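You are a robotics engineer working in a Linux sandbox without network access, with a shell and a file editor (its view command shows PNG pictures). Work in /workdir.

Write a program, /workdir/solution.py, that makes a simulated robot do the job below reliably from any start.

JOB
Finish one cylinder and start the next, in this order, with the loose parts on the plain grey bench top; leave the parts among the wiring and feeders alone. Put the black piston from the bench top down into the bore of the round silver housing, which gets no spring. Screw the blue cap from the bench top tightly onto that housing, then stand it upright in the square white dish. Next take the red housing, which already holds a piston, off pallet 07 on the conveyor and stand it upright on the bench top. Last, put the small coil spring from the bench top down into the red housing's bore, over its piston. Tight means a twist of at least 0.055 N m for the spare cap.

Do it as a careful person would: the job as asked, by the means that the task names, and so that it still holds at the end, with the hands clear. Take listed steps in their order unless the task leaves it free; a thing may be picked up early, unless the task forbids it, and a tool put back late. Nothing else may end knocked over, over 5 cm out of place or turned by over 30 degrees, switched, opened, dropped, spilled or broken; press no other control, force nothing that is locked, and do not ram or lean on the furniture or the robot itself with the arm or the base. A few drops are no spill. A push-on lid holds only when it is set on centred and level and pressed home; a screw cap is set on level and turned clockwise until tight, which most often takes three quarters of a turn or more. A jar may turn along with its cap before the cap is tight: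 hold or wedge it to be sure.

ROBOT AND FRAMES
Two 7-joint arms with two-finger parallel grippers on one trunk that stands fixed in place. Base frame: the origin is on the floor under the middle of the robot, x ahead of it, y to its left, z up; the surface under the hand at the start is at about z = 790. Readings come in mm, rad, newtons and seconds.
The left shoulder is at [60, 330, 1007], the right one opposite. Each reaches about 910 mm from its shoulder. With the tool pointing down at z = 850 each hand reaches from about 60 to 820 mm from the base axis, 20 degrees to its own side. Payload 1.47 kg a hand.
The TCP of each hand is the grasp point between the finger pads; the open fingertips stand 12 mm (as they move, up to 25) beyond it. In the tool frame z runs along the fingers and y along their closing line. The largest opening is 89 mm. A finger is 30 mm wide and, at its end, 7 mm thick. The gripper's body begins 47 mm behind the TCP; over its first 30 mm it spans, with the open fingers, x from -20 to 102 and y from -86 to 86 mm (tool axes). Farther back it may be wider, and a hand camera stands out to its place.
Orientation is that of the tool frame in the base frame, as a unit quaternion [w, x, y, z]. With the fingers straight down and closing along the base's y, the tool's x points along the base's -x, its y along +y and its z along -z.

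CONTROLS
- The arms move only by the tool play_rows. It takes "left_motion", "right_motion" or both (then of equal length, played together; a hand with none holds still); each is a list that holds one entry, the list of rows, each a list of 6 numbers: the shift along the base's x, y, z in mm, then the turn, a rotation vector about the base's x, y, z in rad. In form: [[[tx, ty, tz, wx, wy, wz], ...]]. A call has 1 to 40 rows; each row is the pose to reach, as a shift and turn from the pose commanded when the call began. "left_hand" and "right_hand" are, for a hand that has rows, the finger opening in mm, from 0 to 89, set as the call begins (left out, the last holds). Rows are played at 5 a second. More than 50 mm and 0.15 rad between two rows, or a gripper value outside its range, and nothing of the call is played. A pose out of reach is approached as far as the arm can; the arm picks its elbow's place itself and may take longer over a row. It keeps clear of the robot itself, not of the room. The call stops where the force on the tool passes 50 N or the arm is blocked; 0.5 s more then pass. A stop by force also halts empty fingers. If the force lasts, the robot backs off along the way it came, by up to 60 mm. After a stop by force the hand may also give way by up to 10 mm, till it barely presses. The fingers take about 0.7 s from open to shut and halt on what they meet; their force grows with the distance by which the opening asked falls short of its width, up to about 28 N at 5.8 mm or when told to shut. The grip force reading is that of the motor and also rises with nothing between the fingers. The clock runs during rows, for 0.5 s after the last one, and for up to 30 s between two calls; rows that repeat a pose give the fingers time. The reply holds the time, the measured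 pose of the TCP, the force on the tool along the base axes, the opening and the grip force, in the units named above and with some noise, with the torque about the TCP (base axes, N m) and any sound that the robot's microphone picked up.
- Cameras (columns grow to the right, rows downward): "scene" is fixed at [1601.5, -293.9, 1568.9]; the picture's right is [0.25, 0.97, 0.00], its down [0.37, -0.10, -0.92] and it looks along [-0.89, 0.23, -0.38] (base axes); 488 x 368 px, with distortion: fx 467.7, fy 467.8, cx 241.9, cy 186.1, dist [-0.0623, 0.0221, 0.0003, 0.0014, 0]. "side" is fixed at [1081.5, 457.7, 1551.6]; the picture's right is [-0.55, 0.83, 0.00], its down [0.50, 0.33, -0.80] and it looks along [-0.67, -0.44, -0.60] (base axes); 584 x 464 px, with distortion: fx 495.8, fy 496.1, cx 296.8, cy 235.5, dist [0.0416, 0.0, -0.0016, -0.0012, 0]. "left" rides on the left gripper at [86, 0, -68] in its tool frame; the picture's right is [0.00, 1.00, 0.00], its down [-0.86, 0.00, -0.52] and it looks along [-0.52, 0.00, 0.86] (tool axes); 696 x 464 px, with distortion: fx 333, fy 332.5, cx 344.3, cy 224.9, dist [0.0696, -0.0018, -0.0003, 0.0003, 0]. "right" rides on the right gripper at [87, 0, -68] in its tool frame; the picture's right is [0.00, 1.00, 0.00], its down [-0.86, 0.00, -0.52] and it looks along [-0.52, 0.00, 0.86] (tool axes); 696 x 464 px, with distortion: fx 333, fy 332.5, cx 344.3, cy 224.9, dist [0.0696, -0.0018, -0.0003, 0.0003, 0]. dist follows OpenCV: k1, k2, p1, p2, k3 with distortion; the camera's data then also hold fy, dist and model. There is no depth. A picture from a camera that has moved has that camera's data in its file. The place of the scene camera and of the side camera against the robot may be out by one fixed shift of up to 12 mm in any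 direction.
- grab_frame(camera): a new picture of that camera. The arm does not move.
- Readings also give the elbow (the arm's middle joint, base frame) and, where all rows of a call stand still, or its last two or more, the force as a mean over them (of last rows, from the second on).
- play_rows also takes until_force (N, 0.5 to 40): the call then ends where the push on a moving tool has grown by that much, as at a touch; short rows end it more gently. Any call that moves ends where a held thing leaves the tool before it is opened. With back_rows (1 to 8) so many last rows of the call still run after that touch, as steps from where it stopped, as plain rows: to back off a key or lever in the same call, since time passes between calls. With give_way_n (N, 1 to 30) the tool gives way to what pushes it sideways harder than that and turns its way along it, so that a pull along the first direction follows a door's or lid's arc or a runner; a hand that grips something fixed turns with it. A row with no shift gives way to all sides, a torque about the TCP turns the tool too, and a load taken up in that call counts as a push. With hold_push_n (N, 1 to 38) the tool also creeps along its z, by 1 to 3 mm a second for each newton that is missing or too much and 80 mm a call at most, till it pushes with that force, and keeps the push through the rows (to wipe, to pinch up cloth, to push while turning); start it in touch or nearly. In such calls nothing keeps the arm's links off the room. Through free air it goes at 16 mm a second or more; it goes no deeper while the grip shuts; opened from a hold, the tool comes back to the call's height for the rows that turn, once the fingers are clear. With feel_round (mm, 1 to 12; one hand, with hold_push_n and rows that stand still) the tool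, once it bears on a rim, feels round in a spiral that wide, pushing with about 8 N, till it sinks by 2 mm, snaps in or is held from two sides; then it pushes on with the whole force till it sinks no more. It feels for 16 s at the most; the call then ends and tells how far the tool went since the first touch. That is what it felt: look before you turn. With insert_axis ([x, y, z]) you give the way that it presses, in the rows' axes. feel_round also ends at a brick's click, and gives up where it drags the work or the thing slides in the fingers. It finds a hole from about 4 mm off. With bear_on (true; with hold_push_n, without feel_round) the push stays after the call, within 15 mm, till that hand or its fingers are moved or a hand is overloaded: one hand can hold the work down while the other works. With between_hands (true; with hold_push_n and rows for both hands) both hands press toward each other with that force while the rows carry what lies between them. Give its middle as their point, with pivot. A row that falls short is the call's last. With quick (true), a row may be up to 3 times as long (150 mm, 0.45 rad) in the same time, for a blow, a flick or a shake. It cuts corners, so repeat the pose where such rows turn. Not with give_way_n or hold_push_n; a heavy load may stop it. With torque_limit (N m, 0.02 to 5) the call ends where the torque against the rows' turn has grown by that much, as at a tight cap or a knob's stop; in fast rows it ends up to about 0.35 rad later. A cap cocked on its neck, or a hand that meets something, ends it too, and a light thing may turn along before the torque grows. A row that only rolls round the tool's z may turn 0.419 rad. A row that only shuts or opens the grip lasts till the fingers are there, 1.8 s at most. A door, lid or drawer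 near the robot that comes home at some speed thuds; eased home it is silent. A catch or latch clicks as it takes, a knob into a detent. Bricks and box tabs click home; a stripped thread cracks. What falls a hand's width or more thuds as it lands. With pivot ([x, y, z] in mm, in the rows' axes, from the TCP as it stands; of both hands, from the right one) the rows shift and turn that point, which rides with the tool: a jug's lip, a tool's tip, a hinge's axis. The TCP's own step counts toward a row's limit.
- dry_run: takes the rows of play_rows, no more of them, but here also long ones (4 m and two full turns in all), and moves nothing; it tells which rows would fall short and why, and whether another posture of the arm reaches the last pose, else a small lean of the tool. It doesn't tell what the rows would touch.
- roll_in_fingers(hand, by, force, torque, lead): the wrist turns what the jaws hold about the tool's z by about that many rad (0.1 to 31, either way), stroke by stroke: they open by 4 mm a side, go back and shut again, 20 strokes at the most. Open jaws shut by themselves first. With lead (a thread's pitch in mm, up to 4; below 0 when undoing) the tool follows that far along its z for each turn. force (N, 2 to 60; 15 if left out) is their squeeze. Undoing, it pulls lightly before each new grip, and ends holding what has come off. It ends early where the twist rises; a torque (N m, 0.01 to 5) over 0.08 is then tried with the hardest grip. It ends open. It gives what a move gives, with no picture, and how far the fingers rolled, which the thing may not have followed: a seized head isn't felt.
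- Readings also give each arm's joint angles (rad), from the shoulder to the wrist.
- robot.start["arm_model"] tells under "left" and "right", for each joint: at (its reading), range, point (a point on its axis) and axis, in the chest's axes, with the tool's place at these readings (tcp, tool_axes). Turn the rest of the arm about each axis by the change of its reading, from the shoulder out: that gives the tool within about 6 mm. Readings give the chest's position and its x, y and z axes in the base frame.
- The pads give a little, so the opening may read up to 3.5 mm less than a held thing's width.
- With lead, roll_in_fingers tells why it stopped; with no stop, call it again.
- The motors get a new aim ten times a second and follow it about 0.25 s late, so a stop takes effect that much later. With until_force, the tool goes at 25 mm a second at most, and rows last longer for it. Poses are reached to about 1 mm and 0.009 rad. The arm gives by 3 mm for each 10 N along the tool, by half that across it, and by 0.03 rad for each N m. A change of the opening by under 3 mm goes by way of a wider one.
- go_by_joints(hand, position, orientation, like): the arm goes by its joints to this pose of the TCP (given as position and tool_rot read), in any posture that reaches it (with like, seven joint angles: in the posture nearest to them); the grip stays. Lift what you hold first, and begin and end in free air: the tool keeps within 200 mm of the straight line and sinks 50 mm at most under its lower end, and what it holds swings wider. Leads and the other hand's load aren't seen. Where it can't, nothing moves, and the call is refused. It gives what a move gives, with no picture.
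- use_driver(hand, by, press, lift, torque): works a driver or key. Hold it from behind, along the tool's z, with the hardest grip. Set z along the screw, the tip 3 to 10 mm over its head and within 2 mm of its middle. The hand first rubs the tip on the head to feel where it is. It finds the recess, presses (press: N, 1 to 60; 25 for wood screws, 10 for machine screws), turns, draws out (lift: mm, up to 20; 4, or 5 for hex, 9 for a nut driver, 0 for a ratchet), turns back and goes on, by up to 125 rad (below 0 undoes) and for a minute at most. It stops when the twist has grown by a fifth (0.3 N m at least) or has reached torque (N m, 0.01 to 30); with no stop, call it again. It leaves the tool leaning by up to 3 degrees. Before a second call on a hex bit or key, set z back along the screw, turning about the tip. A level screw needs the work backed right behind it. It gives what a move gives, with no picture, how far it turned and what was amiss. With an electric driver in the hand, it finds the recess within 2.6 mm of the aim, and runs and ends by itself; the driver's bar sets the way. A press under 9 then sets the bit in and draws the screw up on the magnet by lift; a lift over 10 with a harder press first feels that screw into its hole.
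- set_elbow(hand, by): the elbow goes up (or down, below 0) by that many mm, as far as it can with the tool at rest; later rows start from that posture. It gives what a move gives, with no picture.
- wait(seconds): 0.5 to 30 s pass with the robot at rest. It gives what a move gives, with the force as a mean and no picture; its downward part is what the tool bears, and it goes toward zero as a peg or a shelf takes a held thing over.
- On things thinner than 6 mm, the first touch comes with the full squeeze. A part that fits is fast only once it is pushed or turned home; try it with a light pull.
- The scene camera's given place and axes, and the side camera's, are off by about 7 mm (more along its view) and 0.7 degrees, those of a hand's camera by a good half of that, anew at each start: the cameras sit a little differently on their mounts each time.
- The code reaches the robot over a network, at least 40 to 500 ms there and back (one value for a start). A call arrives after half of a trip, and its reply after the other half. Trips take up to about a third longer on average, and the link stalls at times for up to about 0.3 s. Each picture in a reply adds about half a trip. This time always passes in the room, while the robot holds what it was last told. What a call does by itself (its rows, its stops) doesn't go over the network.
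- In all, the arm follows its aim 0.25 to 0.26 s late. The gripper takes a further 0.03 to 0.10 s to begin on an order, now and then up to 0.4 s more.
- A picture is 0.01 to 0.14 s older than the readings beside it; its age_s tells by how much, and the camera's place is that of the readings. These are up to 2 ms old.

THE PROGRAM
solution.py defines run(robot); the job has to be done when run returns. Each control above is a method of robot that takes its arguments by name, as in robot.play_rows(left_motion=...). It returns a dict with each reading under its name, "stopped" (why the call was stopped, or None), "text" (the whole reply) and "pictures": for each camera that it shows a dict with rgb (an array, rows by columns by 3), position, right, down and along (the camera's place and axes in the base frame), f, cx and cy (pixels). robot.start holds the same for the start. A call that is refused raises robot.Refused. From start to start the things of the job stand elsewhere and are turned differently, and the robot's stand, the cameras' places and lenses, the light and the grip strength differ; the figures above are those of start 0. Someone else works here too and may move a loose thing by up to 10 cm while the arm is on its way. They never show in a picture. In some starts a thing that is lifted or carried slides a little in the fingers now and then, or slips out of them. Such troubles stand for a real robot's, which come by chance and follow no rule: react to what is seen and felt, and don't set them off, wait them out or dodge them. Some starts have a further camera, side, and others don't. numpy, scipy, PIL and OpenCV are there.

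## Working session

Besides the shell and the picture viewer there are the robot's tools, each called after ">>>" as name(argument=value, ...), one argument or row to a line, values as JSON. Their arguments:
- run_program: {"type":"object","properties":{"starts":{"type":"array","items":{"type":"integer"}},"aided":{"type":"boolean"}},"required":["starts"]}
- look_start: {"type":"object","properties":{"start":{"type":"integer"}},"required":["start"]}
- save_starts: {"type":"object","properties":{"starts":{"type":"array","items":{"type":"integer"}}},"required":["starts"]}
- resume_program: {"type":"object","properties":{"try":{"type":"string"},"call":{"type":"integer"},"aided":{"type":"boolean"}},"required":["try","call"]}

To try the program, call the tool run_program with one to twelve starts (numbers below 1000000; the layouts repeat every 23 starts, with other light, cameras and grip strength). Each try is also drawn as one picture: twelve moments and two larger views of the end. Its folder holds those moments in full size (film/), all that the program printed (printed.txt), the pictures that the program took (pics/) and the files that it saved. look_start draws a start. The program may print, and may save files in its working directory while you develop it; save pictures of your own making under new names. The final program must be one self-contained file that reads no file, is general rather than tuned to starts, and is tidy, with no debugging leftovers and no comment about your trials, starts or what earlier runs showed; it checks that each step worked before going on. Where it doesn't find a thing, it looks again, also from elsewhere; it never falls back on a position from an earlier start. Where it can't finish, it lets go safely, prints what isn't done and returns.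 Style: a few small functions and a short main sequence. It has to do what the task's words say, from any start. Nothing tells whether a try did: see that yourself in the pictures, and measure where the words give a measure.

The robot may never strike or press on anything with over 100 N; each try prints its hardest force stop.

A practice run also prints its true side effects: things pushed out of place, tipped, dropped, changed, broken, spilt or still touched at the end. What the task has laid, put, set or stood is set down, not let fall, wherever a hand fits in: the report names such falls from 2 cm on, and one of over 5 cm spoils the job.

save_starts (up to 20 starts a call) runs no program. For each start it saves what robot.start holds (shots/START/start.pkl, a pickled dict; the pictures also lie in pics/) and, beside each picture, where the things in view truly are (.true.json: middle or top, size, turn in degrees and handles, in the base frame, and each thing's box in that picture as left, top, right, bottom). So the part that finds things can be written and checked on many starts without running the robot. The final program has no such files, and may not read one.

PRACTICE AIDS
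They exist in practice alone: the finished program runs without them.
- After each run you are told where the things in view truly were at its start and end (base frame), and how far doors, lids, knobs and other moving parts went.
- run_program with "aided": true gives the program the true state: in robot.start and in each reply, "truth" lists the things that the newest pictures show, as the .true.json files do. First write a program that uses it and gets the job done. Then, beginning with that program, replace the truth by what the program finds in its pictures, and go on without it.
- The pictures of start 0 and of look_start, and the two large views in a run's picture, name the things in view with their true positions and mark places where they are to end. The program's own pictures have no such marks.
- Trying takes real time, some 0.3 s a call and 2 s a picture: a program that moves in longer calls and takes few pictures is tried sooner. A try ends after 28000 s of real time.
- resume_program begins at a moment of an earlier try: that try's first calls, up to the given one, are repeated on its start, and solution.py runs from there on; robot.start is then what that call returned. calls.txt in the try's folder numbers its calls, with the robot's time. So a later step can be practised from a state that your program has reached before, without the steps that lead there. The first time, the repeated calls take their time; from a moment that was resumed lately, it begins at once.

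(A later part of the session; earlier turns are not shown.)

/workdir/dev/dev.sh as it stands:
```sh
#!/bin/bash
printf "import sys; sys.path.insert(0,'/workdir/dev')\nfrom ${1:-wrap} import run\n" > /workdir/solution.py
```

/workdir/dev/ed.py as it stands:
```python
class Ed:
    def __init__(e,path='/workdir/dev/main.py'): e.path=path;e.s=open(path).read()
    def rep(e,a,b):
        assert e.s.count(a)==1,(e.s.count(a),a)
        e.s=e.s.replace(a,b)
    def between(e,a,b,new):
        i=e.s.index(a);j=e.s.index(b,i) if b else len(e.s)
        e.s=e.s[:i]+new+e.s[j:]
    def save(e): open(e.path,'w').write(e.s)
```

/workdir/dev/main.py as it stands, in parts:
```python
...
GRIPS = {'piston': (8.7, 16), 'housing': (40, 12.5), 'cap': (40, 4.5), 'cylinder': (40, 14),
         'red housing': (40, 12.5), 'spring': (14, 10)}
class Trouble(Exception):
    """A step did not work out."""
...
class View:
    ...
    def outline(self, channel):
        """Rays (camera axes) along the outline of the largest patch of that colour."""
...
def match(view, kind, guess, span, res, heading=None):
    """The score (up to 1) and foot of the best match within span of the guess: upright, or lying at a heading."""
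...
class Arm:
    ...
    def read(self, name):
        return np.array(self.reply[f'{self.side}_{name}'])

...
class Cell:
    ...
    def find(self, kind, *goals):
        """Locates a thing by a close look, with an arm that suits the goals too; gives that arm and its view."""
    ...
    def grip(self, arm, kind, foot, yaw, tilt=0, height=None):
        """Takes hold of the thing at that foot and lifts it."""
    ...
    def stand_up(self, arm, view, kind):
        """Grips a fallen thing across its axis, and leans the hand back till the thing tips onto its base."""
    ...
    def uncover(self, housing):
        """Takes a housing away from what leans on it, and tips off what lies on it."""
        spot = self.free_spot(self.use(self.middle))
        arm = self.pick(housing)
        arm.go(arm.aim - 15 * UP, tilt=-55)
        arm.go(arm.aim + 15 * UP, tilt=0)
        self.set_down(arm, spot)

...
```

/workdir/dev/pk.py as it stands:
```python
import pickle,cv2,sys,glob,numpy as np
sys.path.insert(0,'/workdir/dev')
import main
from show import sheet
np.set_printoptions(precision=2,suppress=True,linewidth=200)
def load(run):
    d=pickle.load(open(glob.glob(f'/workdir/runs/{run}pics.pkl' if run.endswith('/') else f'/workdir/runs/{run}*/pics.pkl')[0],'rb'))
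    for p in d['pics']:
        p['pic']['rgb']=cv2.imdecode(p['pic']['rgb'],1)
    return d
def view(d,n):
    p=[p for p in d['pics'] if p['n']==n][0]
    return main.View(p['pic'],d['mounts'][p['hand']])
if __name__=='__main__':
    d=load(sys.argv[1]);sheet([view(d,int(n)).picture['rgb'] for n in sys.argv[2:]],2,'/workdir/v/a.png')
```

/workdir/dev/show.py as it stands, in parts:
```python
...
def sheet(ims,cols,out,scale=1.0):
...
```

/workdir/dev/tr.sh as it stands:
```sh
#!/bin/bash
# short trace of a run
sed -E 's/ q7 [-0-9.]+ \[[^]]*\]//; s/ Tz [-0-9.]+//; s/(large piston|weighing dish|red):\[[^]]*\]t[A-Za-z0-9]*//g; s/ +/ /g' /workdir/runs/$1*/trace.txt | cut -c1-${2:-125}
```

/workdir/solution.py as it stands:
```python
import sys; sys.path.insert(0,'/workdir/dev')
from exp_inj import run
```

```bash
cd /workdir; grep -n -A400 "cylinder slipped" runs/046_start7/trace.txt | grep -E "PIC|identify|fallen" | head -24 | cut -c1-150; grep -n -B8 "cylinder slipped" runs/046_start7/trace.txt | cut -c1-120;  grep "identify dish" runs/046*/trace.txt | cut -c1-100
```

```text
336-261 PIC 64 right 
337->>> identify cylinder 0.56 [ 493.06 -195.47    0.  ] None
339-263 PIC 65 right 
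341-265 PIC 66 right 
342->>> identify cylinder 0.68 [ 494.46 -195.88    0.  ] None
344-267 PIC 67 right 
346-269 PIC 68 right 
348-271 PIC 69 right 
351-274 PIC 70 left 
353-276 PIC 71 left 
355-278 PIC 72 left 
358-281 PIC 73 right 
359->>> identify cylinder 0.67 [ 494.38 -195.65    0.  ] None
361-283 PIC 74 right 
363-285 PIC 75 right 
365-287 PIC 76 right 
367-289 PIC 77 right 
369-291 PIC 78 right 
372-294 PIC 79 left 
374-296 PIC 80 left 
376-298 PIC 81 left 
378-300 PIC 82 left 
380-302 PIC 83 left 
383-305 PIC 84 right 
325-253 413.0 r [ 455.5 -258.2  870.9] F [-0.2 -0.5 -1. ] Tz 0.0 g 40.4 q7 -1.175 [ 0.7 -0.1 -0.5  2.4 -0.1  0.8]   
326-254 PIC 63 right 
327->>> identify dish 0.81 [ 540.12 -241.26    0.  ] None
328-   match dish 0.99 [ 540.12 -241.26  789.82] err 
329-255 415.9 r [ 515.1 -201.4  876.4] F [ 0.4 -0.4 -0.7] Tz 0.0 g 40.4 q7 -1.21 [ 0.8  0.2 -0.6  2.2  0.1  0.9]   
330-256 416.9 r [ 515.1 -201.3  876.8] F [-0.6 -0.2  0.7] Tz 0.02 g 47.7 q7 -1.208 [ 0.8  0.1 -0.6  2.2  0.1  0.9] {'rig
331-257 418.2 r [ 515.1 -201.3  876.7] F [ 0.7  0.  -0.4] Tz 0.0 g 0.0 q7 -1.208 [ 0.8  0.1 -0.6  2.2  0.1  0.9] {'right
332-258 419.0 r [ 514.5 -201.7  888.8] F [ 0.1 -0.5  0. ] Tz 0.01 g 0.0 q7 -1.194 [ 0.8  0.1 -0.6  2.2  0.1  0.9]   
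333:>>> fill_dish: the cylinder slipped out of the fingers
runs/046_start2/trace.txt:>>> identify dish 0.85 [ 365.75 -177.89    0.  ] None
runs/046_start2/trace.txt:>>> identify dish 0.83 [ 365.84 -178.29    0.  ] None
runs/046_start5/trace.txt:>>> identify dish 0.87 [581.19 -24.68   0.  ] None
runs/046_start5/trace.txt:>>> identify dish 0.88 [581.42 -24.67   0.  ] None
runs/046_start5/trace.txt:>>> identify dish 0.86 [581.57 -24.68   0.  ] None
runs/046_start7/trace.txt:>>> identify dish 0.85 [ 539.63 -240.98    0.  ] None
runs/046_start7/trace.txt:>>> identify dish 0.81 [ 540.12 -241.26    0.  ] None
```

```bash
cd /workdir; sed -n '/insert_spring: the spring slipped/,$p' runs/046_start5/trace.txt | sed -E 's/ Tz [-0-9.]+//; s/ q7 [-0-9.]+ \[[^]]*\]//; s/ +/ /g' | grep -E ">>> (insert|identify|fallen|spring)|stopped|_hand': 0.0|thud" | cut -c1-135 | head -60
```

```text
>>> insert_spring: the spring slipped out of the fingers
>>> identify red housing 0.84 [425.06 -14.82 0. ] None
>>> spring in 0.9049492478370667 0.6276348
>>> fallen spring 0.01 True [ 454.18 -133.22 790.02] 100
>>> identify spring 0.11 [ 454.18 -133.22 0. ] 100
>>> fallen spring 0.51 True [ 447.18 -105.46 790.02] 90
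>>> identify spring 0.61 [ 447.18 -105.46 0. ] 90
>>> fallen spring 0.29 True [ 522.04 -251.18 790.02] 0
>>> identify spring 0.58 [ 511.06 -250.93 0. ] None
>>> fallen spring 0.6 True [ 447.02 -106.65 790.02] 100
>>> identify spring 0.7 [ 447.02 -106.65 0. ] 100
346 628.5 r [445.2 -95.3 818.1] F [-0.4 0.1 0.9] g 14.3 {'right_hand': 0.0} 
352 641.0 r [352.1 -69.6 820.4] F [1.3 0.1 1.1] g 14.3 {'until_force': 3} stopped in row 15 (right hand): the force on the tool changed
>>> insert_spring: the spring had fallen over
>>> identify red housing 0.82 [424.8 -14.64 0. ] None
>>> spring in 0.9115796685218811 0.56833994
>>> fallen spring 0.26 True [344.85 -70.1 790.02] 40
>>> identify spring 0.86 [353.68 -62.67 0. ] None
>>> fallen spring 0.26 True [363.63 -55.84 790.02] 40
>>> identify spring 0.86 [353.75 -62.87 0. ] None
371 675.5 l [354. -62.9 825.3] F [-0.1 -0.2 -0.4] g 14.6 {'left_hand': 0.0} 
>>> identify red housing 0.87 [423.75 -14.43 0. ] None
377 684.5 l [416.2 -12.9 869.8] F [-0.4 -0.4 -0.4] g 0.1 {'left_hand': 0.0} 
>>> insert_spring: the spring slipped out of the fingers
>>> identify red housing 0.82 [425.17 -14.7 0. ] None
>>> spring in 0.9075140357017517 0.6300038
>>> fallen spring 0.56 True [415.6 -22.9 790.02] 30
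>>> identify spring 0.66 [415.6 -22.9 0. ] 30
>>> fallen spring 0.54 True [414.7 -23.23 790.02] 30
>>> identify spring 0.64 [414.7 -23.23 0. ] 30
392 708.3 r [424.5 -17. 841.6] F [-0.3 0.3 0.6] g 29.6 {'until_force': 5} stopped in row 8 (right hand): the force on the tool changed 
>>> insert_spring: something is in the way beside the spring
>>> identify red housing 0.82 [425.04 -14.44 0. ] None
>>> spring in 0.9068220853805542 0.61740196
>>> fallen spring 0.53 True [414.8 -22.75 790.02] 30
>>> identify spring 0.63 [414.8 -22.75 0. ] 30
>>> fallen spring 0.6 True [301.34 17.26 790.02] 160
>>> identify spring 0.7 [301.34 17.26 0. ] 160
>>> fallen spring 0.49 True [299.38 16.97 790.02] 170
>>> identify spring 0.59 [299.38 16.97 0. ] 170
>>> fallen spring 0.43 True [299.78 17.43 790.02] 170
>>> identify spring 0.53 [299.78 17.43 0. ] 170
>>> fallen spring 0.29 True [ 521.82 -251.5 790.02] 0
>>> identify spring 0.57 [ 510.66 -251.01 0. ] None
>>> fallen spring 0.34 False [287.78 219.99 790.02] 10
>>> identify spring 0.42 [319.47 215.77 0. ] None
>>> fallen spring 0.24 False [556.22 241.63 790.02] 90
>>> identify spring 0.43 [549.61 214.1 0. ] None
>>> fallen spring 0.28 True [ 521.77 -251.33 790.02] 0
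>>> identify spring 0.6 [ 510.62 -251.02 0. ] None
>>> fallen spring 0.56 False [ 173.12 -270.79 790.02] 0
>>> identify spring 0.33 [ 166.71 -317.26 0. ] None
>>> fallen spring 0.24 False [554.78 241.08 790.02] 90
>>> identify spring 0.43 [549.46 213.76 0. ] None
>>> fallen spring 0.59 True [299.31 17.28 790.02] 170
>>> identify spring 0.69 [299.31 17.28 0. ] 170
466 860.8 r [288.4 18.5 818.6] F [-0.2 0. -0.2] g 14.5 {'right_hand': 0.0} 
470 868.9 r [352.4 -62.9 863. ] F [ 0.5 -0.1 0.7] g 0.0 stopped in row 2 (right hand): the held thing left the tool; the commanded pose
>>> insert_spring: the spring slipped out of the fingers
>>> identify red housing 0.83 [425.12 -14.6 0. ] None
```

```bash
cd /workdir; grep -h "fallen spring .* True" runs/0{3[3-9],4}*/trace.txt | awk '{print $4}' | sort -n | uniq -c | awk '{printf "%s:%s ",$2,$1}'; echo; grep -E "fallen spring 0\.(3[3-9]|4[0-9]?|5[0-2]?) True" runs/0{3[3-9],4}*/trace.txt | cut -c1-100 | head -30; grep -h "identify cylinder" runs/0{3[3-9],4}*/trace.txt | awk '{print $4}' | sort -n | uniq -c | awk '{printf "%s:%s ",$2,$1}'
```

```text
0.01:1 0.1:1 0.26:2 0.27:1 0.28:1 0.29:3 0.43:1 0.49:1 0.51:1 0.53:2 0.54:1 0.55:2 0.56:1 0.59:1 0.6:2 
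runs/046_start5/trace.txt:>>> fallen spring 0.51 True [ 447.18 -105.46  790.02] 90
runs/046_start5/trace.txt:>>> fallen spring 0.49 True [299.38  16.97 790.02] 170
runs/046_start5/trace.txt:>>> fallen spring 0.43 True [299.78  17.43 790.02] 170
0.01:2 0.03:1 0.09:1 0.11:1 0.15:1 0.18:3 0.19:3 0.2:1 0.21:1 0.22:2 0.25:1 0.26:2 0.29:1 0.56:1 0.62:3 0.63:7 0.64:5 0.65:6 0.66:6 0.67:9 0.68:1 0.69:2 0.82:1 0.84:1 0.86:2 0.87:1 0.88:1 0.9:2 0.91:3 0.93:3 0.94:2 0.95:1 0.96:6 0.97:12 0.98:45 0.99:1 
```

```bash
cd /workdir/dev; cat > t1.py <<'E'
import re,pk,main,numpy as np
main.print=lambda *a:None
for run in ('046_start5','046_start7','046_start2'):
    d=pk.load(run);L=open(f'/workdir/runs/{run}/trace.txt').read().split('\n');n=None;o=[]
    for l in L:
        m=re.match(r'(\d+) PIC',l)
        if m:n=int(m[1])
        m=re.match(r'>>> identify cap (0\.9\d) \[\s*(\S+)\s+(\S+)',l)
        if m:
            v=pk.view(d,n);g=np.array([float(m[2]),float(m[3]),d['bench']])
            s,f=main.match(v,'cylinder',g,20,.8);o.append(round(main.match(v,'cylinder',f,2,.3)[0],2))
    print(run,o)
E
python t1.py
```

```text
046_start5 [0.22, 0.2]
046_start7 [0.22, 0.22, 0.22]
046_start2 [0.23, 0.22, 0.22]
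```

```bash
cd /workdir/dev; python - <<'E'
from ed import Ed
e=Ed()
e.rep("'cylinder': ('blue', .7,","'cylinder': ('blue', .55,")
e.rep("score + .1 * (kind == 'spring')","score + .17 * (kind == 'spring')")
e.between("        try:\n            arm, view = self.find(kind, target)","        self.grip(arm, kind, self.places[kind], self.free_yaw","""        may_be_hidden = kind in self.handled and kind in self.places and goal in GRIPS
        try:
            arm, view = self.find(kind, target)
        except Missing:
            if may_be_hidden:
                self.uncover(goal)
            raise
        if self.headings[kind] is not None:
            if goal in GRIPS and norm(self.places[kind] - target) < 38:
                self.uncover(goal)
            else:
                self.stand_up(arm, view, kind)
            raise Trouble(f'the {kind} had fallen over')
""")
e.save()
E
./dev.sh wrap
```

```text
(no output)
```

>>> run_program(
  starts=[300,301,302,303,304,305,306,307,308,309,310,311],
)

```text
start 300: the program ran to its end; ended at 456 s after 310 calls; force stops 0; side effects: none; picture: runs/047_start300/film.png
truly, at the start (base frame, mm): large piston middle [462.0, 229.0, 802.0], turned 8.0 degrees; housing silver top [585.0, 139.0, 793.0], turned -46.0 degrees; large-bore housing middle [585.0, 139.0, 802.0], turned -124.0 degrees; weighing dish top [606.0, -42.0, 793.0], turned -167.0 degrees; large-bore housing middle [792.0, 413.0, 973.0], turned -100.0 degrees; assembly bench top top [480.0, -350.0, 790.0], turned -90.0 degrees; coil spring middle [556.0, 269.0, 798.0], turned -44.0 degrees; housing red top [792.0, 413.0, 964.0], turned -90.0 degrees; small piston middle [465.0, -70.0, 802.0], turned -90.0 degrees; spare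 cap middle [450.0, 30.0, 794.0], turned -90.0 degrees
truly, at the end (base frame, mm): large piston middle [606.0, -43.0, 808.0], turned -174.0 degrees; housing silver top [606.0, -42.0, 796.0], turned 135.0 degrees; large-bore housing middle [606.0, -42.0, 805.0], turned 57.0 degrees; weighing dish top [606.0, -42.0, 793.0], turned -167.0 degrees; large-bore housing middle [390.0, -17.0, 802.0], turned 165.0 degrees; assembly bench top top [480.0, -350.0, 790.0], turned -90.0 degrees; coil spring middle [390.0, -19.0, 805.0], turned -70.0 degrees; housing red top [390.0, -17.0, 793.0], turned 175.0 degrees; near limit switch middle [650.0, 448.0, 939.0], slid to -0.0 (shut 0.0, open 4.0)
truly, parts that move: near limit switch slides from 0 (shut) to 4 (open) mm: -0 at the start, -0 to -0 on the way, -0 at the end; gauge plunger slides from 0 (shut) to 55 (open) mm: -0 at the start, -0 to -0 on the way, -0 at the end; spring slide slides from 0 (shut) to 80 (open) mm: 0 at the start, 0 to 0 on the way, 0 at the end; conveyor clamp knob turns from 0 (shut) to 180 (open) degrees: 0 at the start, 0 to 0 on the way, 0 at the end; clamp link slides from -5 (shut) to 5 (open) mm: 0 at the start, 0 to 0 on the way, 0 at the end; plate clamp knob turns from 0 (shut) to 180 (open) degrees: 0 at the start, 0 to 0 on the way, 0 at the end
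insert_spring: the spring does not go in

start 301: the program ran to its end; ended at 355 s after 201 calls; force stops 0; side effects: none; picture: runs/047_start301/film.png
truly, at the start (base frame, mm): large piston middle [306.0, 52.0, 802.0], turned -51.0 degrees; housing silver top [517.0, 85.0, 793.0], turned -172.0 degrees; large-bore housing middle [517.0, 85.0, 802.0], turned 110.0 degrees; weighing dish top [365.0, -178.0, 793.0], turned 30.0 degrees; large-bore housing middle [742.0, 363.0, 973.0], turned -100.0 degrees; assembly bench top top [430.0, -400.0, 790.0], turned -90.0 degrees; coil spring middle [447.0, -34.0, 798.0], turned -142.0 degrees; housing red top [742.0, 363.0, 964.0], turned -90.0 degrees
truly, at the end (base frame, mm): large piston middle [366.0, -178.0, 808.0], turned 124.0 degrees; housing silver top [366.0, -178.0, 796.0], turned -23.0 degrees; large-bore housing middle [366.0, -178.0, 805.0], turned -101.0 degrees; weighing dish top [365.0, -178.0, 793.0], turned 30.0 degrees; large-bore housing middle [366.0, -10.0, 802.0], turned 168.0 degrees; assembly bench top top [430.0, -400.0, 790.0], turned -90.0 degrees; coil spring middle [367.0, -11.0, 805.0], turned -135.0 degrees; housing red top [366.0, -10.0, 793.0], turned 178.0 degrees; near limit switch middle [600.0, 398.0, 939.0], slid to -0.0 (shut 0.0, open 4.0); spare cap middle [366.0, -178.0, 818.0], turned 92.0 degrees; weighing dish middle [365.0, -178.0, 795.0], turned 30.0 degrees; small piston middle [460.0, -197.0, 802.0], turned -90.0 degrees
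truly, parts that move: near limit switch slides from 0 (shut) to 4 (open) mm: -0 at the start, -0 to -0 on the way, -0 at the end; gauge plunger slides from 0 (shut) to 55 (open) mm: -0 at the start, -0 to -0 on the way, -0 at the end; spring slide slides from 0 (shut) to 80 (open) mm: 0 at the start, 0 to 0 on the way, 0 at the end; conveyor clamp knob turns from 0 (shut) to 180 (open) degrees: 0 at the start, 0 to 0 on the way, 0 at the end; clamp link slides from -5 (shut) to 5 (open) mm: 0 at the start, 0 to 0 on the way, 0 at the end; plate clamp knob turns from 0 (shut) to 180 (open) degrees: 0 at the start, 0 to 0 on the way, 0 at the end

start 302: the program ran to its end; ended at 404 s after 263 calls; force stops 0; side effects: none; picture: runs/047_start302/film.png
truly, at the start (base frame, mm): large piston middle [429.0, 152.0, 802.0], turned 16.0 degrees; housing silver top [611.0, -22.0, 793.0], turned 31.0 degrees; large-bore housing middle [611.0, -22.0, 802.0], turned -47.0 degrees; weighing dish top [465.0, -343.0, 793.0], turned -77.0 degrees; large-bore housing middle [792.0, 363.0, 973.0], turned -100.0 degrees; assembly bench top top [480.0, -400.0, 790.0], turned -90.0 degrees; coil spring middle [337.0, -57.0, 798.0], turned -123.0 degrees; housing red top [792.0, 363.0, 964.0], turned -90.0 degrees; spare cap middle [450.0, -20.0, 794.0], turned -90.0 degrees
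truly, at the end (base frame, mm): large piston middle [465.0, -343.0, 808.0], turned -111.0 degrees; housing silver top [465.0, -344.0, 796.0], turned -71.0 degrees; large-bore housing middle [465.0, -344.0, 805.0], turned -149.0 degrees; weighing dish top [465.0, -343.0, 793.0], turned -77.0 degrees; large-bore housing middle [426.0, -12.0, 802.0], turned 169.0 degrees; assembly bench top top [480.0, -400.0, 790.0], turned -90.0 degrees; coil spring middle [427.0, -13.0, 805.0], turned -109.0 degrees; housing red top [426.0, -12.0, 793.0], turned 179.0 degrees; spare cap middle [465.0, -344.0, 818.0], turned 34.0 degrees; weighing dish middle [465.0, -343.0, 795.0], turned -77.0 degrees; small piston middle [510.0, -241.0, 802.0], turned -90.0 degrees
truly, parts that move: gauge plunger slides from 0 (shut) to 55 (open) mm: -0 at the start, -0 to -0 on the way, -0 at the end; spring slide slides from 0 (shut) to 80 (open) mm: 0 at the start, 0 to 0 on the way, 0 at the end; conveyor clamp knob turns from 0 (shut) to 180 (open) degrees: 0 at the start, 0 to 0 on the way, 0 at the end; clamp link slides from -5 (shut) to 5 (open) mm: 0 at the start, 0 to 0 on the way, 0 at the end; plate clamp knob turns from 0 (shut) to 180 (open) degrees: 0 at the start, 0 to 0 on the way, 0 at the end; near limit switch slides from 0 (shut) to 4 (open) mm: -0 at the start, -0 to -0 on the way, -0 at the end

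start 303: the program ran to its end; ended at 340 s after 229 calls; force stops 0; side effects: none; picture: runs/047_start303/film.png
truly, at the start (base frame, mm): large piston middle [238.0, 186.0, 802.0], turned 43.0 degrees; housing silver top [309.0, 120.0, 793.0], turned -72.0 degrees; large-bore housing middle [309.0, 120.0, 802.0], turned -150.0 degrees; weighing dish top [228.0, -92.0, 793.0], turned -31.0 degrees; large-bore housing middle [692.0, 413.0, 973.0], turned -100.0 degrees; assembly bench top top [380.0, -350.0, 790.0], turned -90.0 degrees; coil spring middle [396.0, 77.0, 798.0], turned -93.0 degrees; housing red top [692.0, 413.0, 964.0], turned -90.0 degrees; small piston middle [345.0, -70.0, 802.0], turned -90.0 degrees; spare cap middle [350.0, 30.0, 794.0], turned -90.0 degrees; near limit switch middle [550.0, 448.0, 939.0], slid to -0.0 (shut 0.0, open 4.0); weighing dish middle [228.0, -92.0, 795.0], turned -31.0 degrees
truly, at the end (base frame, mm): large piston middle [228.0, -92.0, 808.0], turned -177.0 degrees; housing silver top [228.0, -92.0, 796.0], turned 51.0 degrees; large-bore housing middle [228.0, -92.0, 805.0], turned -27.0 degrees; weighing dish top [228.0, -92.0, 793.0], turned -31.0 degrees; large-bore housing middle [429.0, -21.0, 802.0], turned 166.0 degrees; assembly bench top top [380.0, -350.0, 790.0], turned -90.0 degrees; coil spring middle [431.0, -21.0, 805.0], turned -104.0 degrees; housing red top [429.0, -21.0, 793.0], turned 176.0 degrees; near limit switch middle [550.0, 448.0, 939.0], slid to -0.0 (shut 0.0, open 4.0); gauge plunger middle [660.0, -500.0, 952.0], slid to -0.0 (shut 0.0, open 55.0)
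truly, parts that move: near limit switch slides from 0 (shut) to 4 (open) mm: -0 at the start, -0 to -0 on the way, -0 at the end; gauge plunger slides from 0 (shut) to 55 (open) mm: -0 at the start, -0 to -0 on the way, -0 at the end; spring slide slides from 0 (shut) to 80 (open) mm: 0 at the start, 0 to 0 on the way, 0 at the end; conveyor clamp knob turns from 0 (shut) to 180 (open) degrees: 0 at the start, 0 to 0 on the way, 0 at the end; clamp link slides from -5 (shut) to 5 (open) mm: 0 at the start, 0 to 0 on the way, 0 at the end; plate clamp knob turns from 0 (shut) to 180 (open) degrees: 0 at the start, 0 to 0 on the way, 0 at the end
insert_piston: the fingers missed the piston
insert_piston: the piston slipped out of the fingers
tighten_cap: the right arm did not get through: stopped in row 4 (right hand): the held thing left the tool; the commanded pose is now the measured one

start 304: the program ran to its end; ended at 328 s after 201 calls; force stops 0; side effects: none; picture: runs/047_start304/film.png
truly, at the start (base frame, mm): large piston middle [508.0, -149.0, 802.0], turned -99.0 degrees; housing silver top [365.0, 1.0, 793.0], turned -94.0 degrees; large-bore housing middle [365.0, 1.0, 802.0], turned -172.0 degrees; weighing dish top [581.0, -25.0, 793.0], turned 60.0 degrees; large-bore housing middle [792.0, 363.0, 973.0], turned -100.0 degrees; assembly bench top top [480.0, -400.0, 790.0], turned -90.0 degrees; coil spring middle [450.0, -169.0, 798.0], turned -111.0 degrees; housing red top [792.0, 363.0, 964.0], turned -90.0 degrees
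truly, at the end (base frame, mm): large piston middle [582.0, -26.0, 808.0], turned 139.0 degrees; housing silver top [582.0, -26.0, 796.0], turned 114.0 degrees; large-bore housing middle [582.0, -26.0, 805.0], turned 36.0 degrees; weighing dish top [581.0, -25.0, 793.0], turned 60.0 degrees; large-bore housing middle [421.0, -20.0, 802.0], turned 169.0 degrees; assembly bench top top [480.0, -400.0, 790.0], turned -90.0 degrees; coil spring middle [421.0, -19.0, 805.0], turned -93.0 degrees; housing red top [421.0, -20.0, 793.0], turned 179.0 degrees; near limit switch middle [650.0, 398.0, 939.0], slid to -0.0 (shut 0.0, open 4.0); small piston middle [510.0, -251.0, 802.0], turned -90.0 degrees
truly, parts that move: near limit switch slides from 0 (shut) to 4 (open) mm: -0 at the start, -0 to -0 on the way, -0 at the end; gauge plunger slides from 0 (shut) to 55 (open) mm: -0 at the start, -0 to -0 on the way, -0 at the end; spring slide slides from 0 (shut) to 80 (open) mm: 0 at the start, 0 to 0 on the way, 0 at the end; conveyor clamp knob turns from 0 (shut) to 180 (open) degrees: 0 at the start, 0 to 0 on the way, 0 at the end; clamp link slides from -5 (shut) to 5 (open) mm: 0 at the start, 0 to 0 on the way, 0 at the end; plate clamp knob turns from 0 (shut) to 180 (open) degrees: 0 at the start, 0 to 0 on the way, 0 at the end

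start 305: the program ran to its end; ended at 419 s after 234 calls; force stops 0; side effects: none; picture: runs/047_start305/film.png
truly, at the start (base frame, mm): large piston middle [397.0, -269.0, 802.0], turned 46.0 degrees; housing silver top [478.0, 199.0, 793.0], turned 11.0 degrees; large-bore housing middle [478.0, 199.0, 802.0], turned -68.0 degrees; weighing dish top [448.0, -142.0, 793.0], turned -84.0 degrees; large-bore housing middle [742.0, 363.0, 973.0], turned -100.0 degrees; assembly bench top top [430.0, -400.0, 790.0], turned -90.0 degrees; coil spring middle [572.0, 117.0, 798.0], turned -125.0 degrees; housing red top [742.0, 363.0, 964.0], turned -90.0 degrees; spare cap middle [400.0, -20.0, 794.0], turned -90.0 degrees; weighing dish middle [448.0, -142.0, 795.0], turned -84.0 degrees
truly, at the end (base frame, mm): large piston middle [449.0, -141.0, 808.0], turned 124.0 degrees; housing silver top [449.0, -142.0, 796.0], turned 108.0 degrees; large-bore housing middle [449.0, -142.0, 805.0], turned 30.0 degrees; weighing dish top [448.0, -142.0, 793.0], turned -84.0 degrees; large-bore housing middle [406.0, -12.0, 802.0], turned 169.0 degrees; assembly bench top top [430.0, -400.0, 790.0], turned -90.0 degrees; coil spring middle [405.0, -11.0, 805.0], turned -148.0 degrees; housing red top [406.0, -12.0, 793.0], turned 179.0 degrees; near limit switch middle [600.0, 398.0, 939.0], slid to -0.0 (shut 0.0, open 4.0); small piston middle [460.0, -236.0, 802.0], turned -90.0 degrees
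truly, parts that move: gauge plunger slides from 0 (shut) to 55 (open) mm: -0 at the start, -0 to -0 on the way, -0 at the end; spring slide slides from 0 (shut) to 80 (open) mm: 0 at the start, 0 to 0 on the way, 0 at the end; conveyor clamp knob turns from 0 (shut) to 180 (open) degrees: 0 at the start, 0 to 0 on the way, 0 at the end; clamp link slides from -5 (shut) to 5 (open) mm: 0 at the start, 0 to 0 on the way, 0 at the end; plate clamp knob turns from 0 (shut) to 180 (open) degrees: 0 at the start, 0 to 0 on the way, 0 at the end; near limit switch slides from 0 (shut) to 4 (open) mm: -0 at the start, -0 to -0 on the way, -0 at the end
fill_dish: the left arm did not get through: fell short

start 306: the program ran to its end; ended at 406 s after 230 calls; force stops 0; side effects: none; picture: runs/047_start306/film.png
truly, at the start (base frame, mm): large piston middle [361.0, -119.0, 802.0], turned -20.0 degrees; housing silver top [532.0, 188.0, 793.0], turned -16.0 degrees; large-bore housing middle [532.0, 188.0, 802.0], turned -94.0 degrees; weighing dish top [540.0, -240.0, 793.0], turned -104.0 degrees; large-bore housing middle [742.0, 413.0, 973.0], turned -100.0 degrees; assembly bench top top [430.0, -350.0, 790.0], turned -90.0 degrees; coil spring middle [441.0, 118.0, 798.0], turned 81.0 degrees; housing red top [742.0, 413.0, 964.0], turned -90.0 degrees
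truly, at the end (base frame, mm): large piston middle [541.0, -240.0, 808.0], turned -179.0 degrees; housing silver top [540.0, -240.0, 796.0], turned 142.0 degrees; large-bore housing middle [540.0, -240.0, 805.0], turned 64.0 degrees; weighing dish top [540.0, -240.0, 793.0], turned -104.0 degrees; large-bore housing middle [417.0, -18.0, 802.0], turned 165.0 degrees; assembly bench top top [430.0, -350.0, 790.0], turned -90.0 degrees; coil spring middle [417.0, -18.0, 805.0], turned 65.0 degrees; housing red top [417.0, -18.0, 793.0], turned 175.0 degrees; near limit switch middle [600.0, 448.0, 939.0], slid to -0.0 (shut 0.0, open 4.0)
truly, parts that move: near limit switch slides from 0 (shut) to 4 (open) mm: -0 at the start, -0 to -0 on the way, -0 at the end; gauge plunger slides from 0 (shut) to 55 (open) mm: -0 at the start, -0 to -0 on the way, -0 at the end; spring slide slides from 0 (shut) to 80 (open) mm: 0 at the start, 0 to 0 on the way, 0 at the end; belt switch turns from -45 (shut) to 45 (open) degrees: 0 at the start, 0 to 0 on the way, 0 at the end; conveyor clamp knob turns from 0 (shut) to 180 (open) degrees: 0 at the start, 0 to 0 on the way, 0 at the end; clamp link slides from -5 (shut) to 5 (open) mm: 0 at the start, 0 to 0 on the way, 0 at the end; plate clamp knob turns from 0 (shut) to 180 (open) degrees: 0 at the start, 0 to 0 on the way, 0 at the end
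fill_dish: the cylinder has to go to the other arm

start 307: the program ran to its end; ended at 377 s after 205 calls; force stops 0; side effects: none; picture: runs/047_start307/film.png
truly, at the start (base frame, mm): large piston middle [249.0, 62.0, 802.0], turned -63.0 degrees; housing silver top [297.0, -184.0, 793.0], turned 68.0 degrees; large-bore housing middle [297.0, -184.0, 802.0], turned -10.0 degrees; weighing dish top [564.0, -354.0, 793.0], turned -103.0 degrees; large-bore housing middle [742.0, 313.0, 973.0], turned -100.0 degrees; assembly bench top top [430.0, -450.0, 790.0], turned -90.0 degrees; coil spring middle [302.0, -131.0, 798.0], turned 94.0 degrees; housing red top [742.0, 313.0, 964.0], turned -90.0 degrees; small piston middle [460.0, -247.0, 802.0], turned -90.0 degrees; spare cap middle [400.0, -70.0, 794.0], turned -90.0 degrees
truly, at the end (base frame, mm): large piston middle [564.0, -354.0, 808.0], turned -166.0 degrees; housing silver top [563.0, -354.0, 796.0], turned -55.0 degrees; large-bore housing middle [563.0, -354.0, 805.0], turned -133.0 degrees; weighing dish top [564.0, -354.0, 793.0], turned -103.0 degrees; large-bore housing middle [409.0, -15.0, 802.0], turned 173.0 degrees; assembly bench top top [430.0, -450.0, 790.0], turned -90.0 degrees; coil spring middle [409.0, -16.0, 805.0], turned 113.0 degrees; housing red top [409.0, -15.0, 793.0], turned -177.0 degrees; small piston middle [460.0, -247.0, 802.0], turned -90.0 degrees; spare cap middle [563.0, -354.0, 818.0], turned 131.0 degrees
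truly, parts that move: gauge plunger slides from 0 (shut) to 55 (open) mm: -0 at the start, -0 to -0 on the way, -0 at the end; spring slide slides from 0 (shut) to 80 (open) mm: 0 at the start, 0 to 0 on the way, 0 at the end; conveyor clamp knob turns from 0 (shut) to 180 (open) degrees: 0 at the start, 0 to 0 on the way, 0 at the end; clamp link slides from -5 (shut) to 5 (open) mm: 0 at the start, 0 to 0 on the way, 0 at the end; plate clamp knob turns from 0 (shut) to 180 (open) degrees: 0 at the start, 0 to 0 on the way, 0 at the end; near limit switch slides from 0 (shut) to 4 (open) mm: -0 at the start, -0 to -0 on the way, -0 at the end

start 308: the program ran to its end; ended at 380 s after 209 calls; force stops 0; side effects: none; picture: runs/047_start308/film.png
truly, at the start (base frame, mm): large piston middle [330.0, -188.0, 802.0], turned 145.0 degrees; housing silver top [551.0, 74.0, 793.0], turned -90.0 degrees; large-bore housing middle [551.0, 74.0, 802.0], turned -168.0 degrees; weighing dish top [358.0, -93.0, 793.0], turned -105.0 degrees; large-bore housing middle [792.0, 413.0, 973.0], turned -100.0 degrees; assembly bench top top [480.0, -350.0, 790.0], turned -90.0 degrees; coil spring middle [603.0, 24.0, 798.0], turned 8.0 degrees; housing red top [792.0, 413.0, 964.0], turned -90.0 degrees
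truly, at the end (base frame, mm): large piston middle [360.0, -92.0, 808.0], turned -51.0 degrees; housing silver top [360.0, -93.0, 796.0], turned 32.0 degrees; large-bore housing middle [360.0, -93.0, 805.0], turned -46.0 degrees; weighing dish top [358.0, -93.0, 793.0], turned -105.0 degrees; large-bore housing middle [478.0, -8.0, 802.0], turned 166.0 degrees; assembly bench top top [480.0, -350.0, 790.0], turned -90.0 degrees; coil spring middle [477.0, -7.0, 805.0], turned -5.0 degrees; housing red top [478.0, -8.0, 793.0], turned 176.0 degrees
truly, parts that move: gauge plunger slides from 0 (shut) to 55 (open) mm: -0 at the start, -0 to -0 on the way, -0 at the end; conveyor clamp knob turns from 0 (shut) to 180 (open) degrees: 0 at the start, 0 to 0 on the way, 0 at the end; clamp link slides from -5 (shut) to 5 (open) mm: 0 at the start, 0 to 0 on the way, 0 at the end; plate clamp knob turns from 0 (shut) to 180 (open) degrees: 0 at the start, 0 to 0 on the way, 0 at the end; near limit switch slides from 0 (shut) to 4 (open) mm: -0 at the start, -0 to -0 on the way, -0 at the end; spring slide slides from 0 (shut) to 80 (open) mm: 0 at the start, 0 to 0 on the way, 0 at the end

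start 309: the program ran to its end; ended at 417 s after 262 calls; force stops 0; side effects: none; picture: runs/047_start309/film.png
truly, at the start (base frame, mm): large piston middle [384.0, 154.0, 802.0], turned 65.0 degrees; housing silver top [448.0, 42.0, 793.0], turned -169.0 degrees; large-bore housing middle [448.0, 42.0, 802.0], turned 113.0 degrees; weighing dish top [566.0, 81.0, 793.0], turned 10.0 degrees; large-bore housing middle [742.0, 363.0, 973.0], turned -100.0 degrees; assembly bench top top [430.0, -400.0, 790.0], turned -90.0 degrees; coil spring middle [454.0, 188.0, 798.0], turned -41.0 degrees; housing red top [742.0, 363.0, 964.0], turned -90.0 degrees; near limit switch middle [600.0, 398.0, 939.0], slid to -0.0 (shut 0.0, open 4.0)
truly, at the end (base frame, mm): large piston middle [566.0, 80.0, 808.0], turned -81.0 degrees; housing silver top [567.0, 80.0, 796.0], turned 104.0 degrees; large-bore housing middle [567.0, 80.0, 805.0], turned 26.0 degrees; weighing dish top [566.0, 81.0, 793.0], turned 10.0 degrees; large-bore housing middle [370.0, -17.0, 802.0], turned 170.0 degrees; assembly bench top top [430.0, -400.0, 790.0], turned -90.0 degrees; coil spring middle [371.0, -17.0, 805.0], turned -63.0 degrees; housing red top [370.0, -17.0, 793.0], turned 180.0 degrees; near limit switch middle [600.0, 398.0, 939.0], slid to -0.0 (shut 0.0, open 4.0)
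truly, parts that move: near limit switch slides from 0 (shut) to 4 (open) mm: -0 at the start, -0 to -0 on the way, -0 at the end; gauge plunger slides from 0 (shut) to 55 (open) mm: -0 at the start, -0 to -0 on the way, -0 at the end; spring slide slides from 0 (shut) to 80 (open) mm: 0 at the start, 0 to 0 on the way, 0 at the end; clamp link slides from -5 (shut) to 5 (open) mm: 0 at the start, 0 to 0 on the way, 0 at the end; conveyor clamp knob turns from 0 (shut) to 180 (open) degrees: 0 at the start, 0 to 0 on the way, 0 at the end
fetch_red_housing: the red housing slipped out of the fingers

start 310: the program ran to its end; ended at 414 s after 215 calls; force stops 0; side effects: none; picture: runs/047_start310/film.png
truly, at the start (base frame, mm): large piston middle [248.0, 246.0, 802.0], turned 140.0 degrees; housing silver top [572.0, -51.0, 793.0], turned 155.0 degrees; large-bore housing middle [572.0, -51.0, 802.0], turned 77.0 degrees; weighing dish top [480.0, 212.0, 793.0], turned -65.0 degrees; large-bore housing middle [742.0, 413.0, 973.0], turned -100.0 degrees; assembly bench top top [430.0, -350.0, 790.0], turned -90.0 degrees; coil spring middle [274.0, -20.0, 798.0], turned 60.0 degrees; housing red top [742.0, 413.0, 964.0], turned -90.0 degrees
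truly, at the end (base frame, mm): large piston middle [481.0, 213.0, 808.0], turned 27.0 degrees; housing silver top [480.0, 213.0, 796.0], turned 155.0 degrees; large-bore housing middle [480.0, 213.0, 805.0], turned 77.0 degrees; weighing dish top [480.0, 212.0, 793.0], turned -65.0 degrees; large-bore housing middle [480.0, -16.0, 802.0], turned 165.0 degrees; assembly bench top top [430.0, -350.0, 790.0], turned -90.0 degrees; coil spring middle [481.0, -15.0, 805.0], turned 82.0 degrees; housing red top [480.0, -16.0, 793.0], turned 175.0 degrees; near limit switch middle [600.0, 448.0, 939.0], slid to -0.0 (shut 0.0, open 4.0); spare cap middle [480.0, 213.0, 818.0], turned 158.0 degrees
truly, parts that move: near limit switch slides from 0 (shut) to 4 (open) mm: -0 at the start, -0 to -0 on the way, -0 at the end; gauge plunger slides from 0 (shut) to 55 (open) mm: -0 at the start, -0 to -0 on the way, -0 at the end; spring slide slides from 0 (shut) to 80 (open) mm: 0 at the start, 0 to 0 on the way, 0 at the end; conveyor clamp knob turns from 0 (shut) to 180 (open) degrees: 0 at the start, 0 to 0 on the way, 0 at the end; clamp link slides from -5 (shut) to 5 (open) mm: 0 at the start, 0 to 0 on the way, 0 at the end
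tighten_cap: the right arm did not get through: stopped in row 3 (right hand): the held thing left the tool; the commanded pose is now the measured one

start 311: the program ran to its end; ended at 467 s after 275 calls; force stops 0; side effects: none; picture: runs/047_start311/film.png
truly, at the start (base frame, mm): large piston middle [263.0, 165.0, 802.0], turned 44.0 degrees; housing silver top [373.0, 167.0, 793.0], turned 84.0 degrees; large-bore housing middle [373.0, 167.0, 802.0], turned 6.0 degrees; weighing dish top [341.0, -146.0, 793.0], turned 159.0 degrees; large-bore housing middle [692.0, 363.0, 973.0], turned -100.0 degrees; assembly bench top top [380.0, -400.0, 790.0], turned -90.0 degrees; coil spring middle [264.0, 26.0, 798.0], turned -83.0 degrees; housing red top [692.0, 363.0, 964.0], turned -90.0 degrees; near limit switch middle [550.0, 398.0, 939.0], slid to -0.0 (shut 0.0, open 4.0); spare cap middle [350.0, -20.0, 794.0], turned -90.0 degrees; weighing dish middle [341.0, -146.0, 795.0], turned 159.0 degrees; small piston middle [410.0, -232.0, 802.0], turned -90.0 degrees
truly, at the end (base frame, mm): large piston middle [263.0, 165.0, 802.0], turned 44.0 degrees; housing silver top [373.0, 167.0, 793.0], turned 84.0 degrees; large-bore housing middle [373.0, 167.0, 802.0], turned 6.0 degrees; weighing dish top [341.0, -146.0, 793.0], turned 159.0 degrees; large-bore housing middle [692.0, 363.0, 973.0], turned -100.0 degrees; assembly bench top top [380.0, -400.0, 790.0], turned -90.0 degrees; coil spring middle [264.0, 26.0, 798.0], turned -83.0 degrees; housing red top [692.0, 363.0, 964.0], turned -90.0 degrees; near limit switch middle [550.0, 398.0, 939.0], slid to -0.0 (shut 0.0, open 4.0); small piston middle [410.0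, -232.0, 802.0], turned -90.0 degrees; weighing dish middle [341.0, -146.0, 795.0], turned 159.0 degrees; small piston middle [692.0, 363.0, 976.0], turned -90.0 degrees
truly, parts that move: near limit switch slides from 0 (shut) to 4 (open) mm: -0 at the start, -0 to -0 on the way, -0 at the end; gauge plunger slides from 0 (shut) to 55 (open) mm: -0 at the start, -0 to -0 on the way, -0 at the end; spring slide slides from 0 (shut) to 80 (open) mm: 0 at the start, 0 to 0 on the way, 0 at the end; clamp link slides from -5 (shut) to 5 (open) mm: 0 at the start, 0 to 0 on the way, 0 at the end; conveyor clamp knob turns from 0 (shut) to 180 (open) degrees: 0 at the start, 0 to 0 on the way, 0 at the end; plate clamp knob turns from 0 (shut) to 180 (open) degrees: 0 at the start, 0 to 0 on the way, 0 at the end
get_ready: the views of the cap disagree
get_ready: the views of the cap disagree
get_ready: the views of the cap disagree
get_ready: the views of the cap disagree
get_ready: the views of the cap disagree
get_ready: the views of the cap disagree
get_ready: the views of the cap disagree
get_ready: the views of the cap disagree
get_ready: the views of the cap disagree
get_ready: the views of the cap disagree
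Not done: get_ready, insert_piston, screw_cap_on, tighten_cap, fill_dish, fetch_red_housing, insert_spring
```

```bash
cd /workdir; grep ">>> fit" runs/047_start311/trace.txt | head -4; grep -h ">>> fit" runs/047*/trace.txt | awk '{print $NF}' | cut -c1-4 | sort -n | uniq -c | awk '{printf "%s:%s ",$2,$1}'; echo; dev/tr.sh 047_start311 100 | sed -n 1,48p | grep PIC | tr '\n' ';'; cat dev/show.py
```

```text
>>> fit [-4.41 43.79 69.62] [10.17 -6.61 -0.35] [ 348.44  -16.05  896.09 -134.49] 13.730215858434764
>>> fit [-2.93 38.99 83.25] [ 3.01 -8.84 10.94] [ 351.56  -12.3   884.12 -137.08] 13.771322831935779
>>> fit [-2.72 41.33 77.6 ] [ 5.6  -9.41  7.77] [ 347.86  -15.48  888.38 -136.51] 13.80657133373291
>>> fit [-3.1  42.37 73.48] [ 7.6  -8.52  4.55] [ 348.36  -15.24  892.49 -135.91] 13.823835213922617
0.20:3 0.22:4 0.23:1 0.24:2 0.25:2 0.26:1 0.27:1 0.28:3 0.29:2 0.30:3 0.31:3 0.32:1 0.33:1 0.34:1 0.35:2 0.36:4 0.37:3 0.38:1 0.40:2 0.45:2 0.53:1 0.74:1 0.94:1 0.98:2 1.00:1 1.01:2 1.03:1 1.04:2 1.06:1 1.08:2 1.09:3 1.12:1 1.13:2 1.14:2 1.15:1 1.16:1 1.20:1 1.38:1 13.5:1 13.6:1 13.7:4 13.8:3 13.9:1 
3 PIC 0 right ;5 PIC 1 right ;7 PIC 2 right ;10 PIC 3 left ;12 PIC 4 left ;14 PIC 5 left ;16 PIC 6 left ;18 PIC 7 left ;20 PIC 8 left ;22 PIC 9 left ;24 PIC 10 left ;26 PIC 11 left ;29 PIC 12 right ;31 PIC 13 right ;33 PIC 14 right ;35 PIC 15 right ;37 PIC 16 right ;40 PIC 17 left ;42 PIC 18 left ;44 PIC 19 left ;46 PIC 20 left ;import pickle,sys,cv2,numpy as np
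def sheet(ims,cols,out,scale=1.0):
    ims=[cv2.resize(i,None,fx=scale,fy=scale,interpolation=cv2.INTER_CUBIC if scale>1 else cv2.INTER_AREA) if scale!=1 else i for i in ims]
    ims=[np.dstack([i]*3) if i.ndim==2 else i for i in ims]
    h=max(i.shape[0] for i in ims);w=max(i.shape[1] for i in ims)
    rows=(len(ims)+cols-1)//cols
    M=np.zeros((rows*h,cols*w,3),np.uint8)
    for k,i in enumerate(ims): M[k//cols*h:k//cols*h+i.shape[0],k%cols*w:k%cols*w+i.shape[1]]=np.clip(i,0,255)
    cv2.imwrite(out,M[...,::-1])
```

```bash
cd /workdir/dev; cat > t1.py <<'E'
import pk,main,numpy as np,cv2
from show import sheet
d=pk.load('047_start311');ims=[]
for n in (16,18,20,22,24,26):
    v=pk.view(d,n);im=v.picture['rgb'].copy();r=v.outline('blue')
    K=v.lens;p=cv2.projectPoints(r,np.zeros(3),np.zeros(3),K,np.array(v.picture['dist']))[0][:,0]
    for x,y in p: cv2.circle(im,(int(x),int(y)),1,(255,0,0),-1)
    ims.append(im);c=v.channels['blue'];print(np.median(c),np.percentile(c,99.9))
sheet(ims,3,'/workdir/v/a.png',.7)
E
python t1.py
```

```text
0.12827747 0.8799566
0.12827747 0.9014873
0.13045621 0.8443086
0.1297657 0.90201396
0.13262756 0.90089905
0.1321946 0.87920946
```

View /workdir/v/a.png

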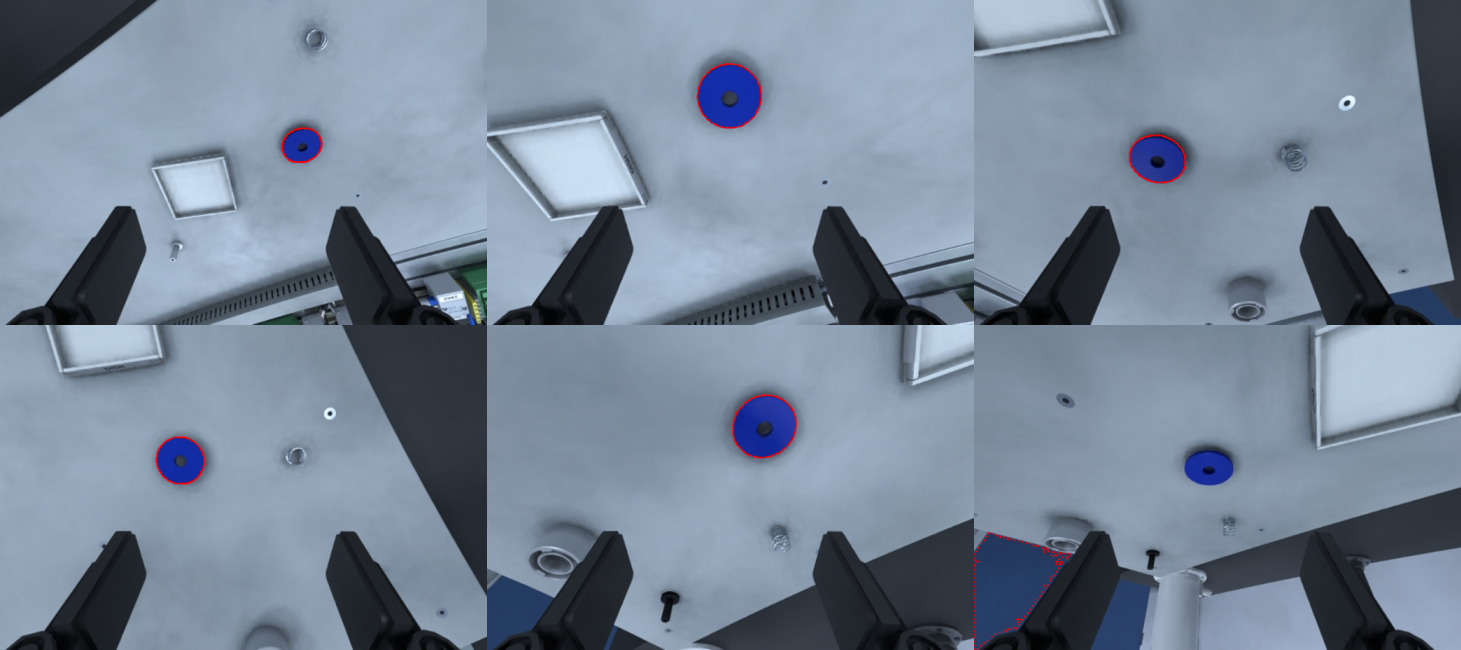

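```bash
cd /workdir/dev; cat > t2.py <<'E'
import pk,main,numpy as np,cv2,glob,re
from show import sheet
ims=[]
for run in sorted(glob.glob('/workdir/runs/047*')+glob.glob('/workdir/runs/033*')):
    run=run.split('/')[-1];d=pk.load(run+'/');o=[]
    P=[p for p in d['pics'] if p['pic']['position'][2]>1100 and p['pic']['position'][1]>60 and p['n']>100 and p['pic']['position'][0]>400][-3:]
    for p in P:
        v=pk.view(d,p['n']);image=cv2.resize(v.channels['red'],None,fx=3,fy=3,interpolation=cv2.INTER_CUBIC)
        level=max((np.percentile(image,99.9)+np.median(image))/2,.25)
        C=cv2.findContours(np.uint8(image>level),cv2.RETR_EXTERNAL,cv2.CHAIN_APPROX_NONE)[0]
        A=sorted([(int(cv2.contourArea(c)/9),round(cv2.contourArea(c)/cv2.contourArea(cv2.convexHull(c)),2)) for c in C if cv2.contourArea(c)>900])[::-1]
        o.append(f'{level:.2f} {A[:3]}')
        if run in('047_start300','047_start303'): ims.append(v.picture['rgb'])
    print(run[-3:],' | '.join(o).replace(', ',','))
sheet(ims,3,'/workdir/v/a.png',.7)
E
python t2.py
```

```text
100 0.32 [(901,0.99)] | 0.35 [(6480,1.0)]
101 0.33 [(609,0.99)] | 0.36 [(5097,0.99)]
102 0.34 [(743,0.99)] | 0.37 [(5477,0.99)]
103 0.28 [(717,0.99)] | 0.32 [(6584,0.99)]
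104 0.34 [(862,0.99)] | 0.36 [(5221,1.0)]
105 0.31 [(696,0.98)] | 0.31 [(670,0.99)] | 0.34 [(4922,0.99)]
106 0.31 [(842,0.99)] | 0.35 [(5437,0.99)]
107 0.28 [(859,0.99)] | 0.31 [(5810,0.99)]
108 0.34 [(705,0.98)] | 0.36 [(5056,0.99)]
109 0.35 [(672,0.98)] | 0.39 [(5255,0.99)]
110 0.33 [(673,0.99)] | 0.35 [(5524,1.0)]
111 0.37 [(784,0.98)] | 0.39 [(5643,0.99)]
300 0.36 [(598,0.99)] | 0.39 [(5050,1.0)]
301 0.36 [(771,0.99)] | 0.38 [(5656,1.0)]
302 0.35 [(696,0.99)] | 0.38 [(5565,1.0)]
303 0.36 [(784,0.99)] | 0.38 [(5143,0.99)]
304 0.36 [(696,0.98)] | 0.38 [(5645,0.99)]
305 0.34 [(763,0.98)] | 0.36 [(5236,0.99)]
306 0.33 [(700,0.99)] | 0.37 [(5488,1.0)]
307 0.34 [(887,0.98)] | 0.36 [(5939,0.99)]
308 0.32 [(614,0.99)] | 0.37 [(5155,0.99)]
309 0.36 [(5721,1.0)] | 0.34 [(833,0.98)] | 0.36 [(5736,0.99)]
310 0.31 [(682,0.98)] | 0.35 [(5665,1.0)]
311 
```

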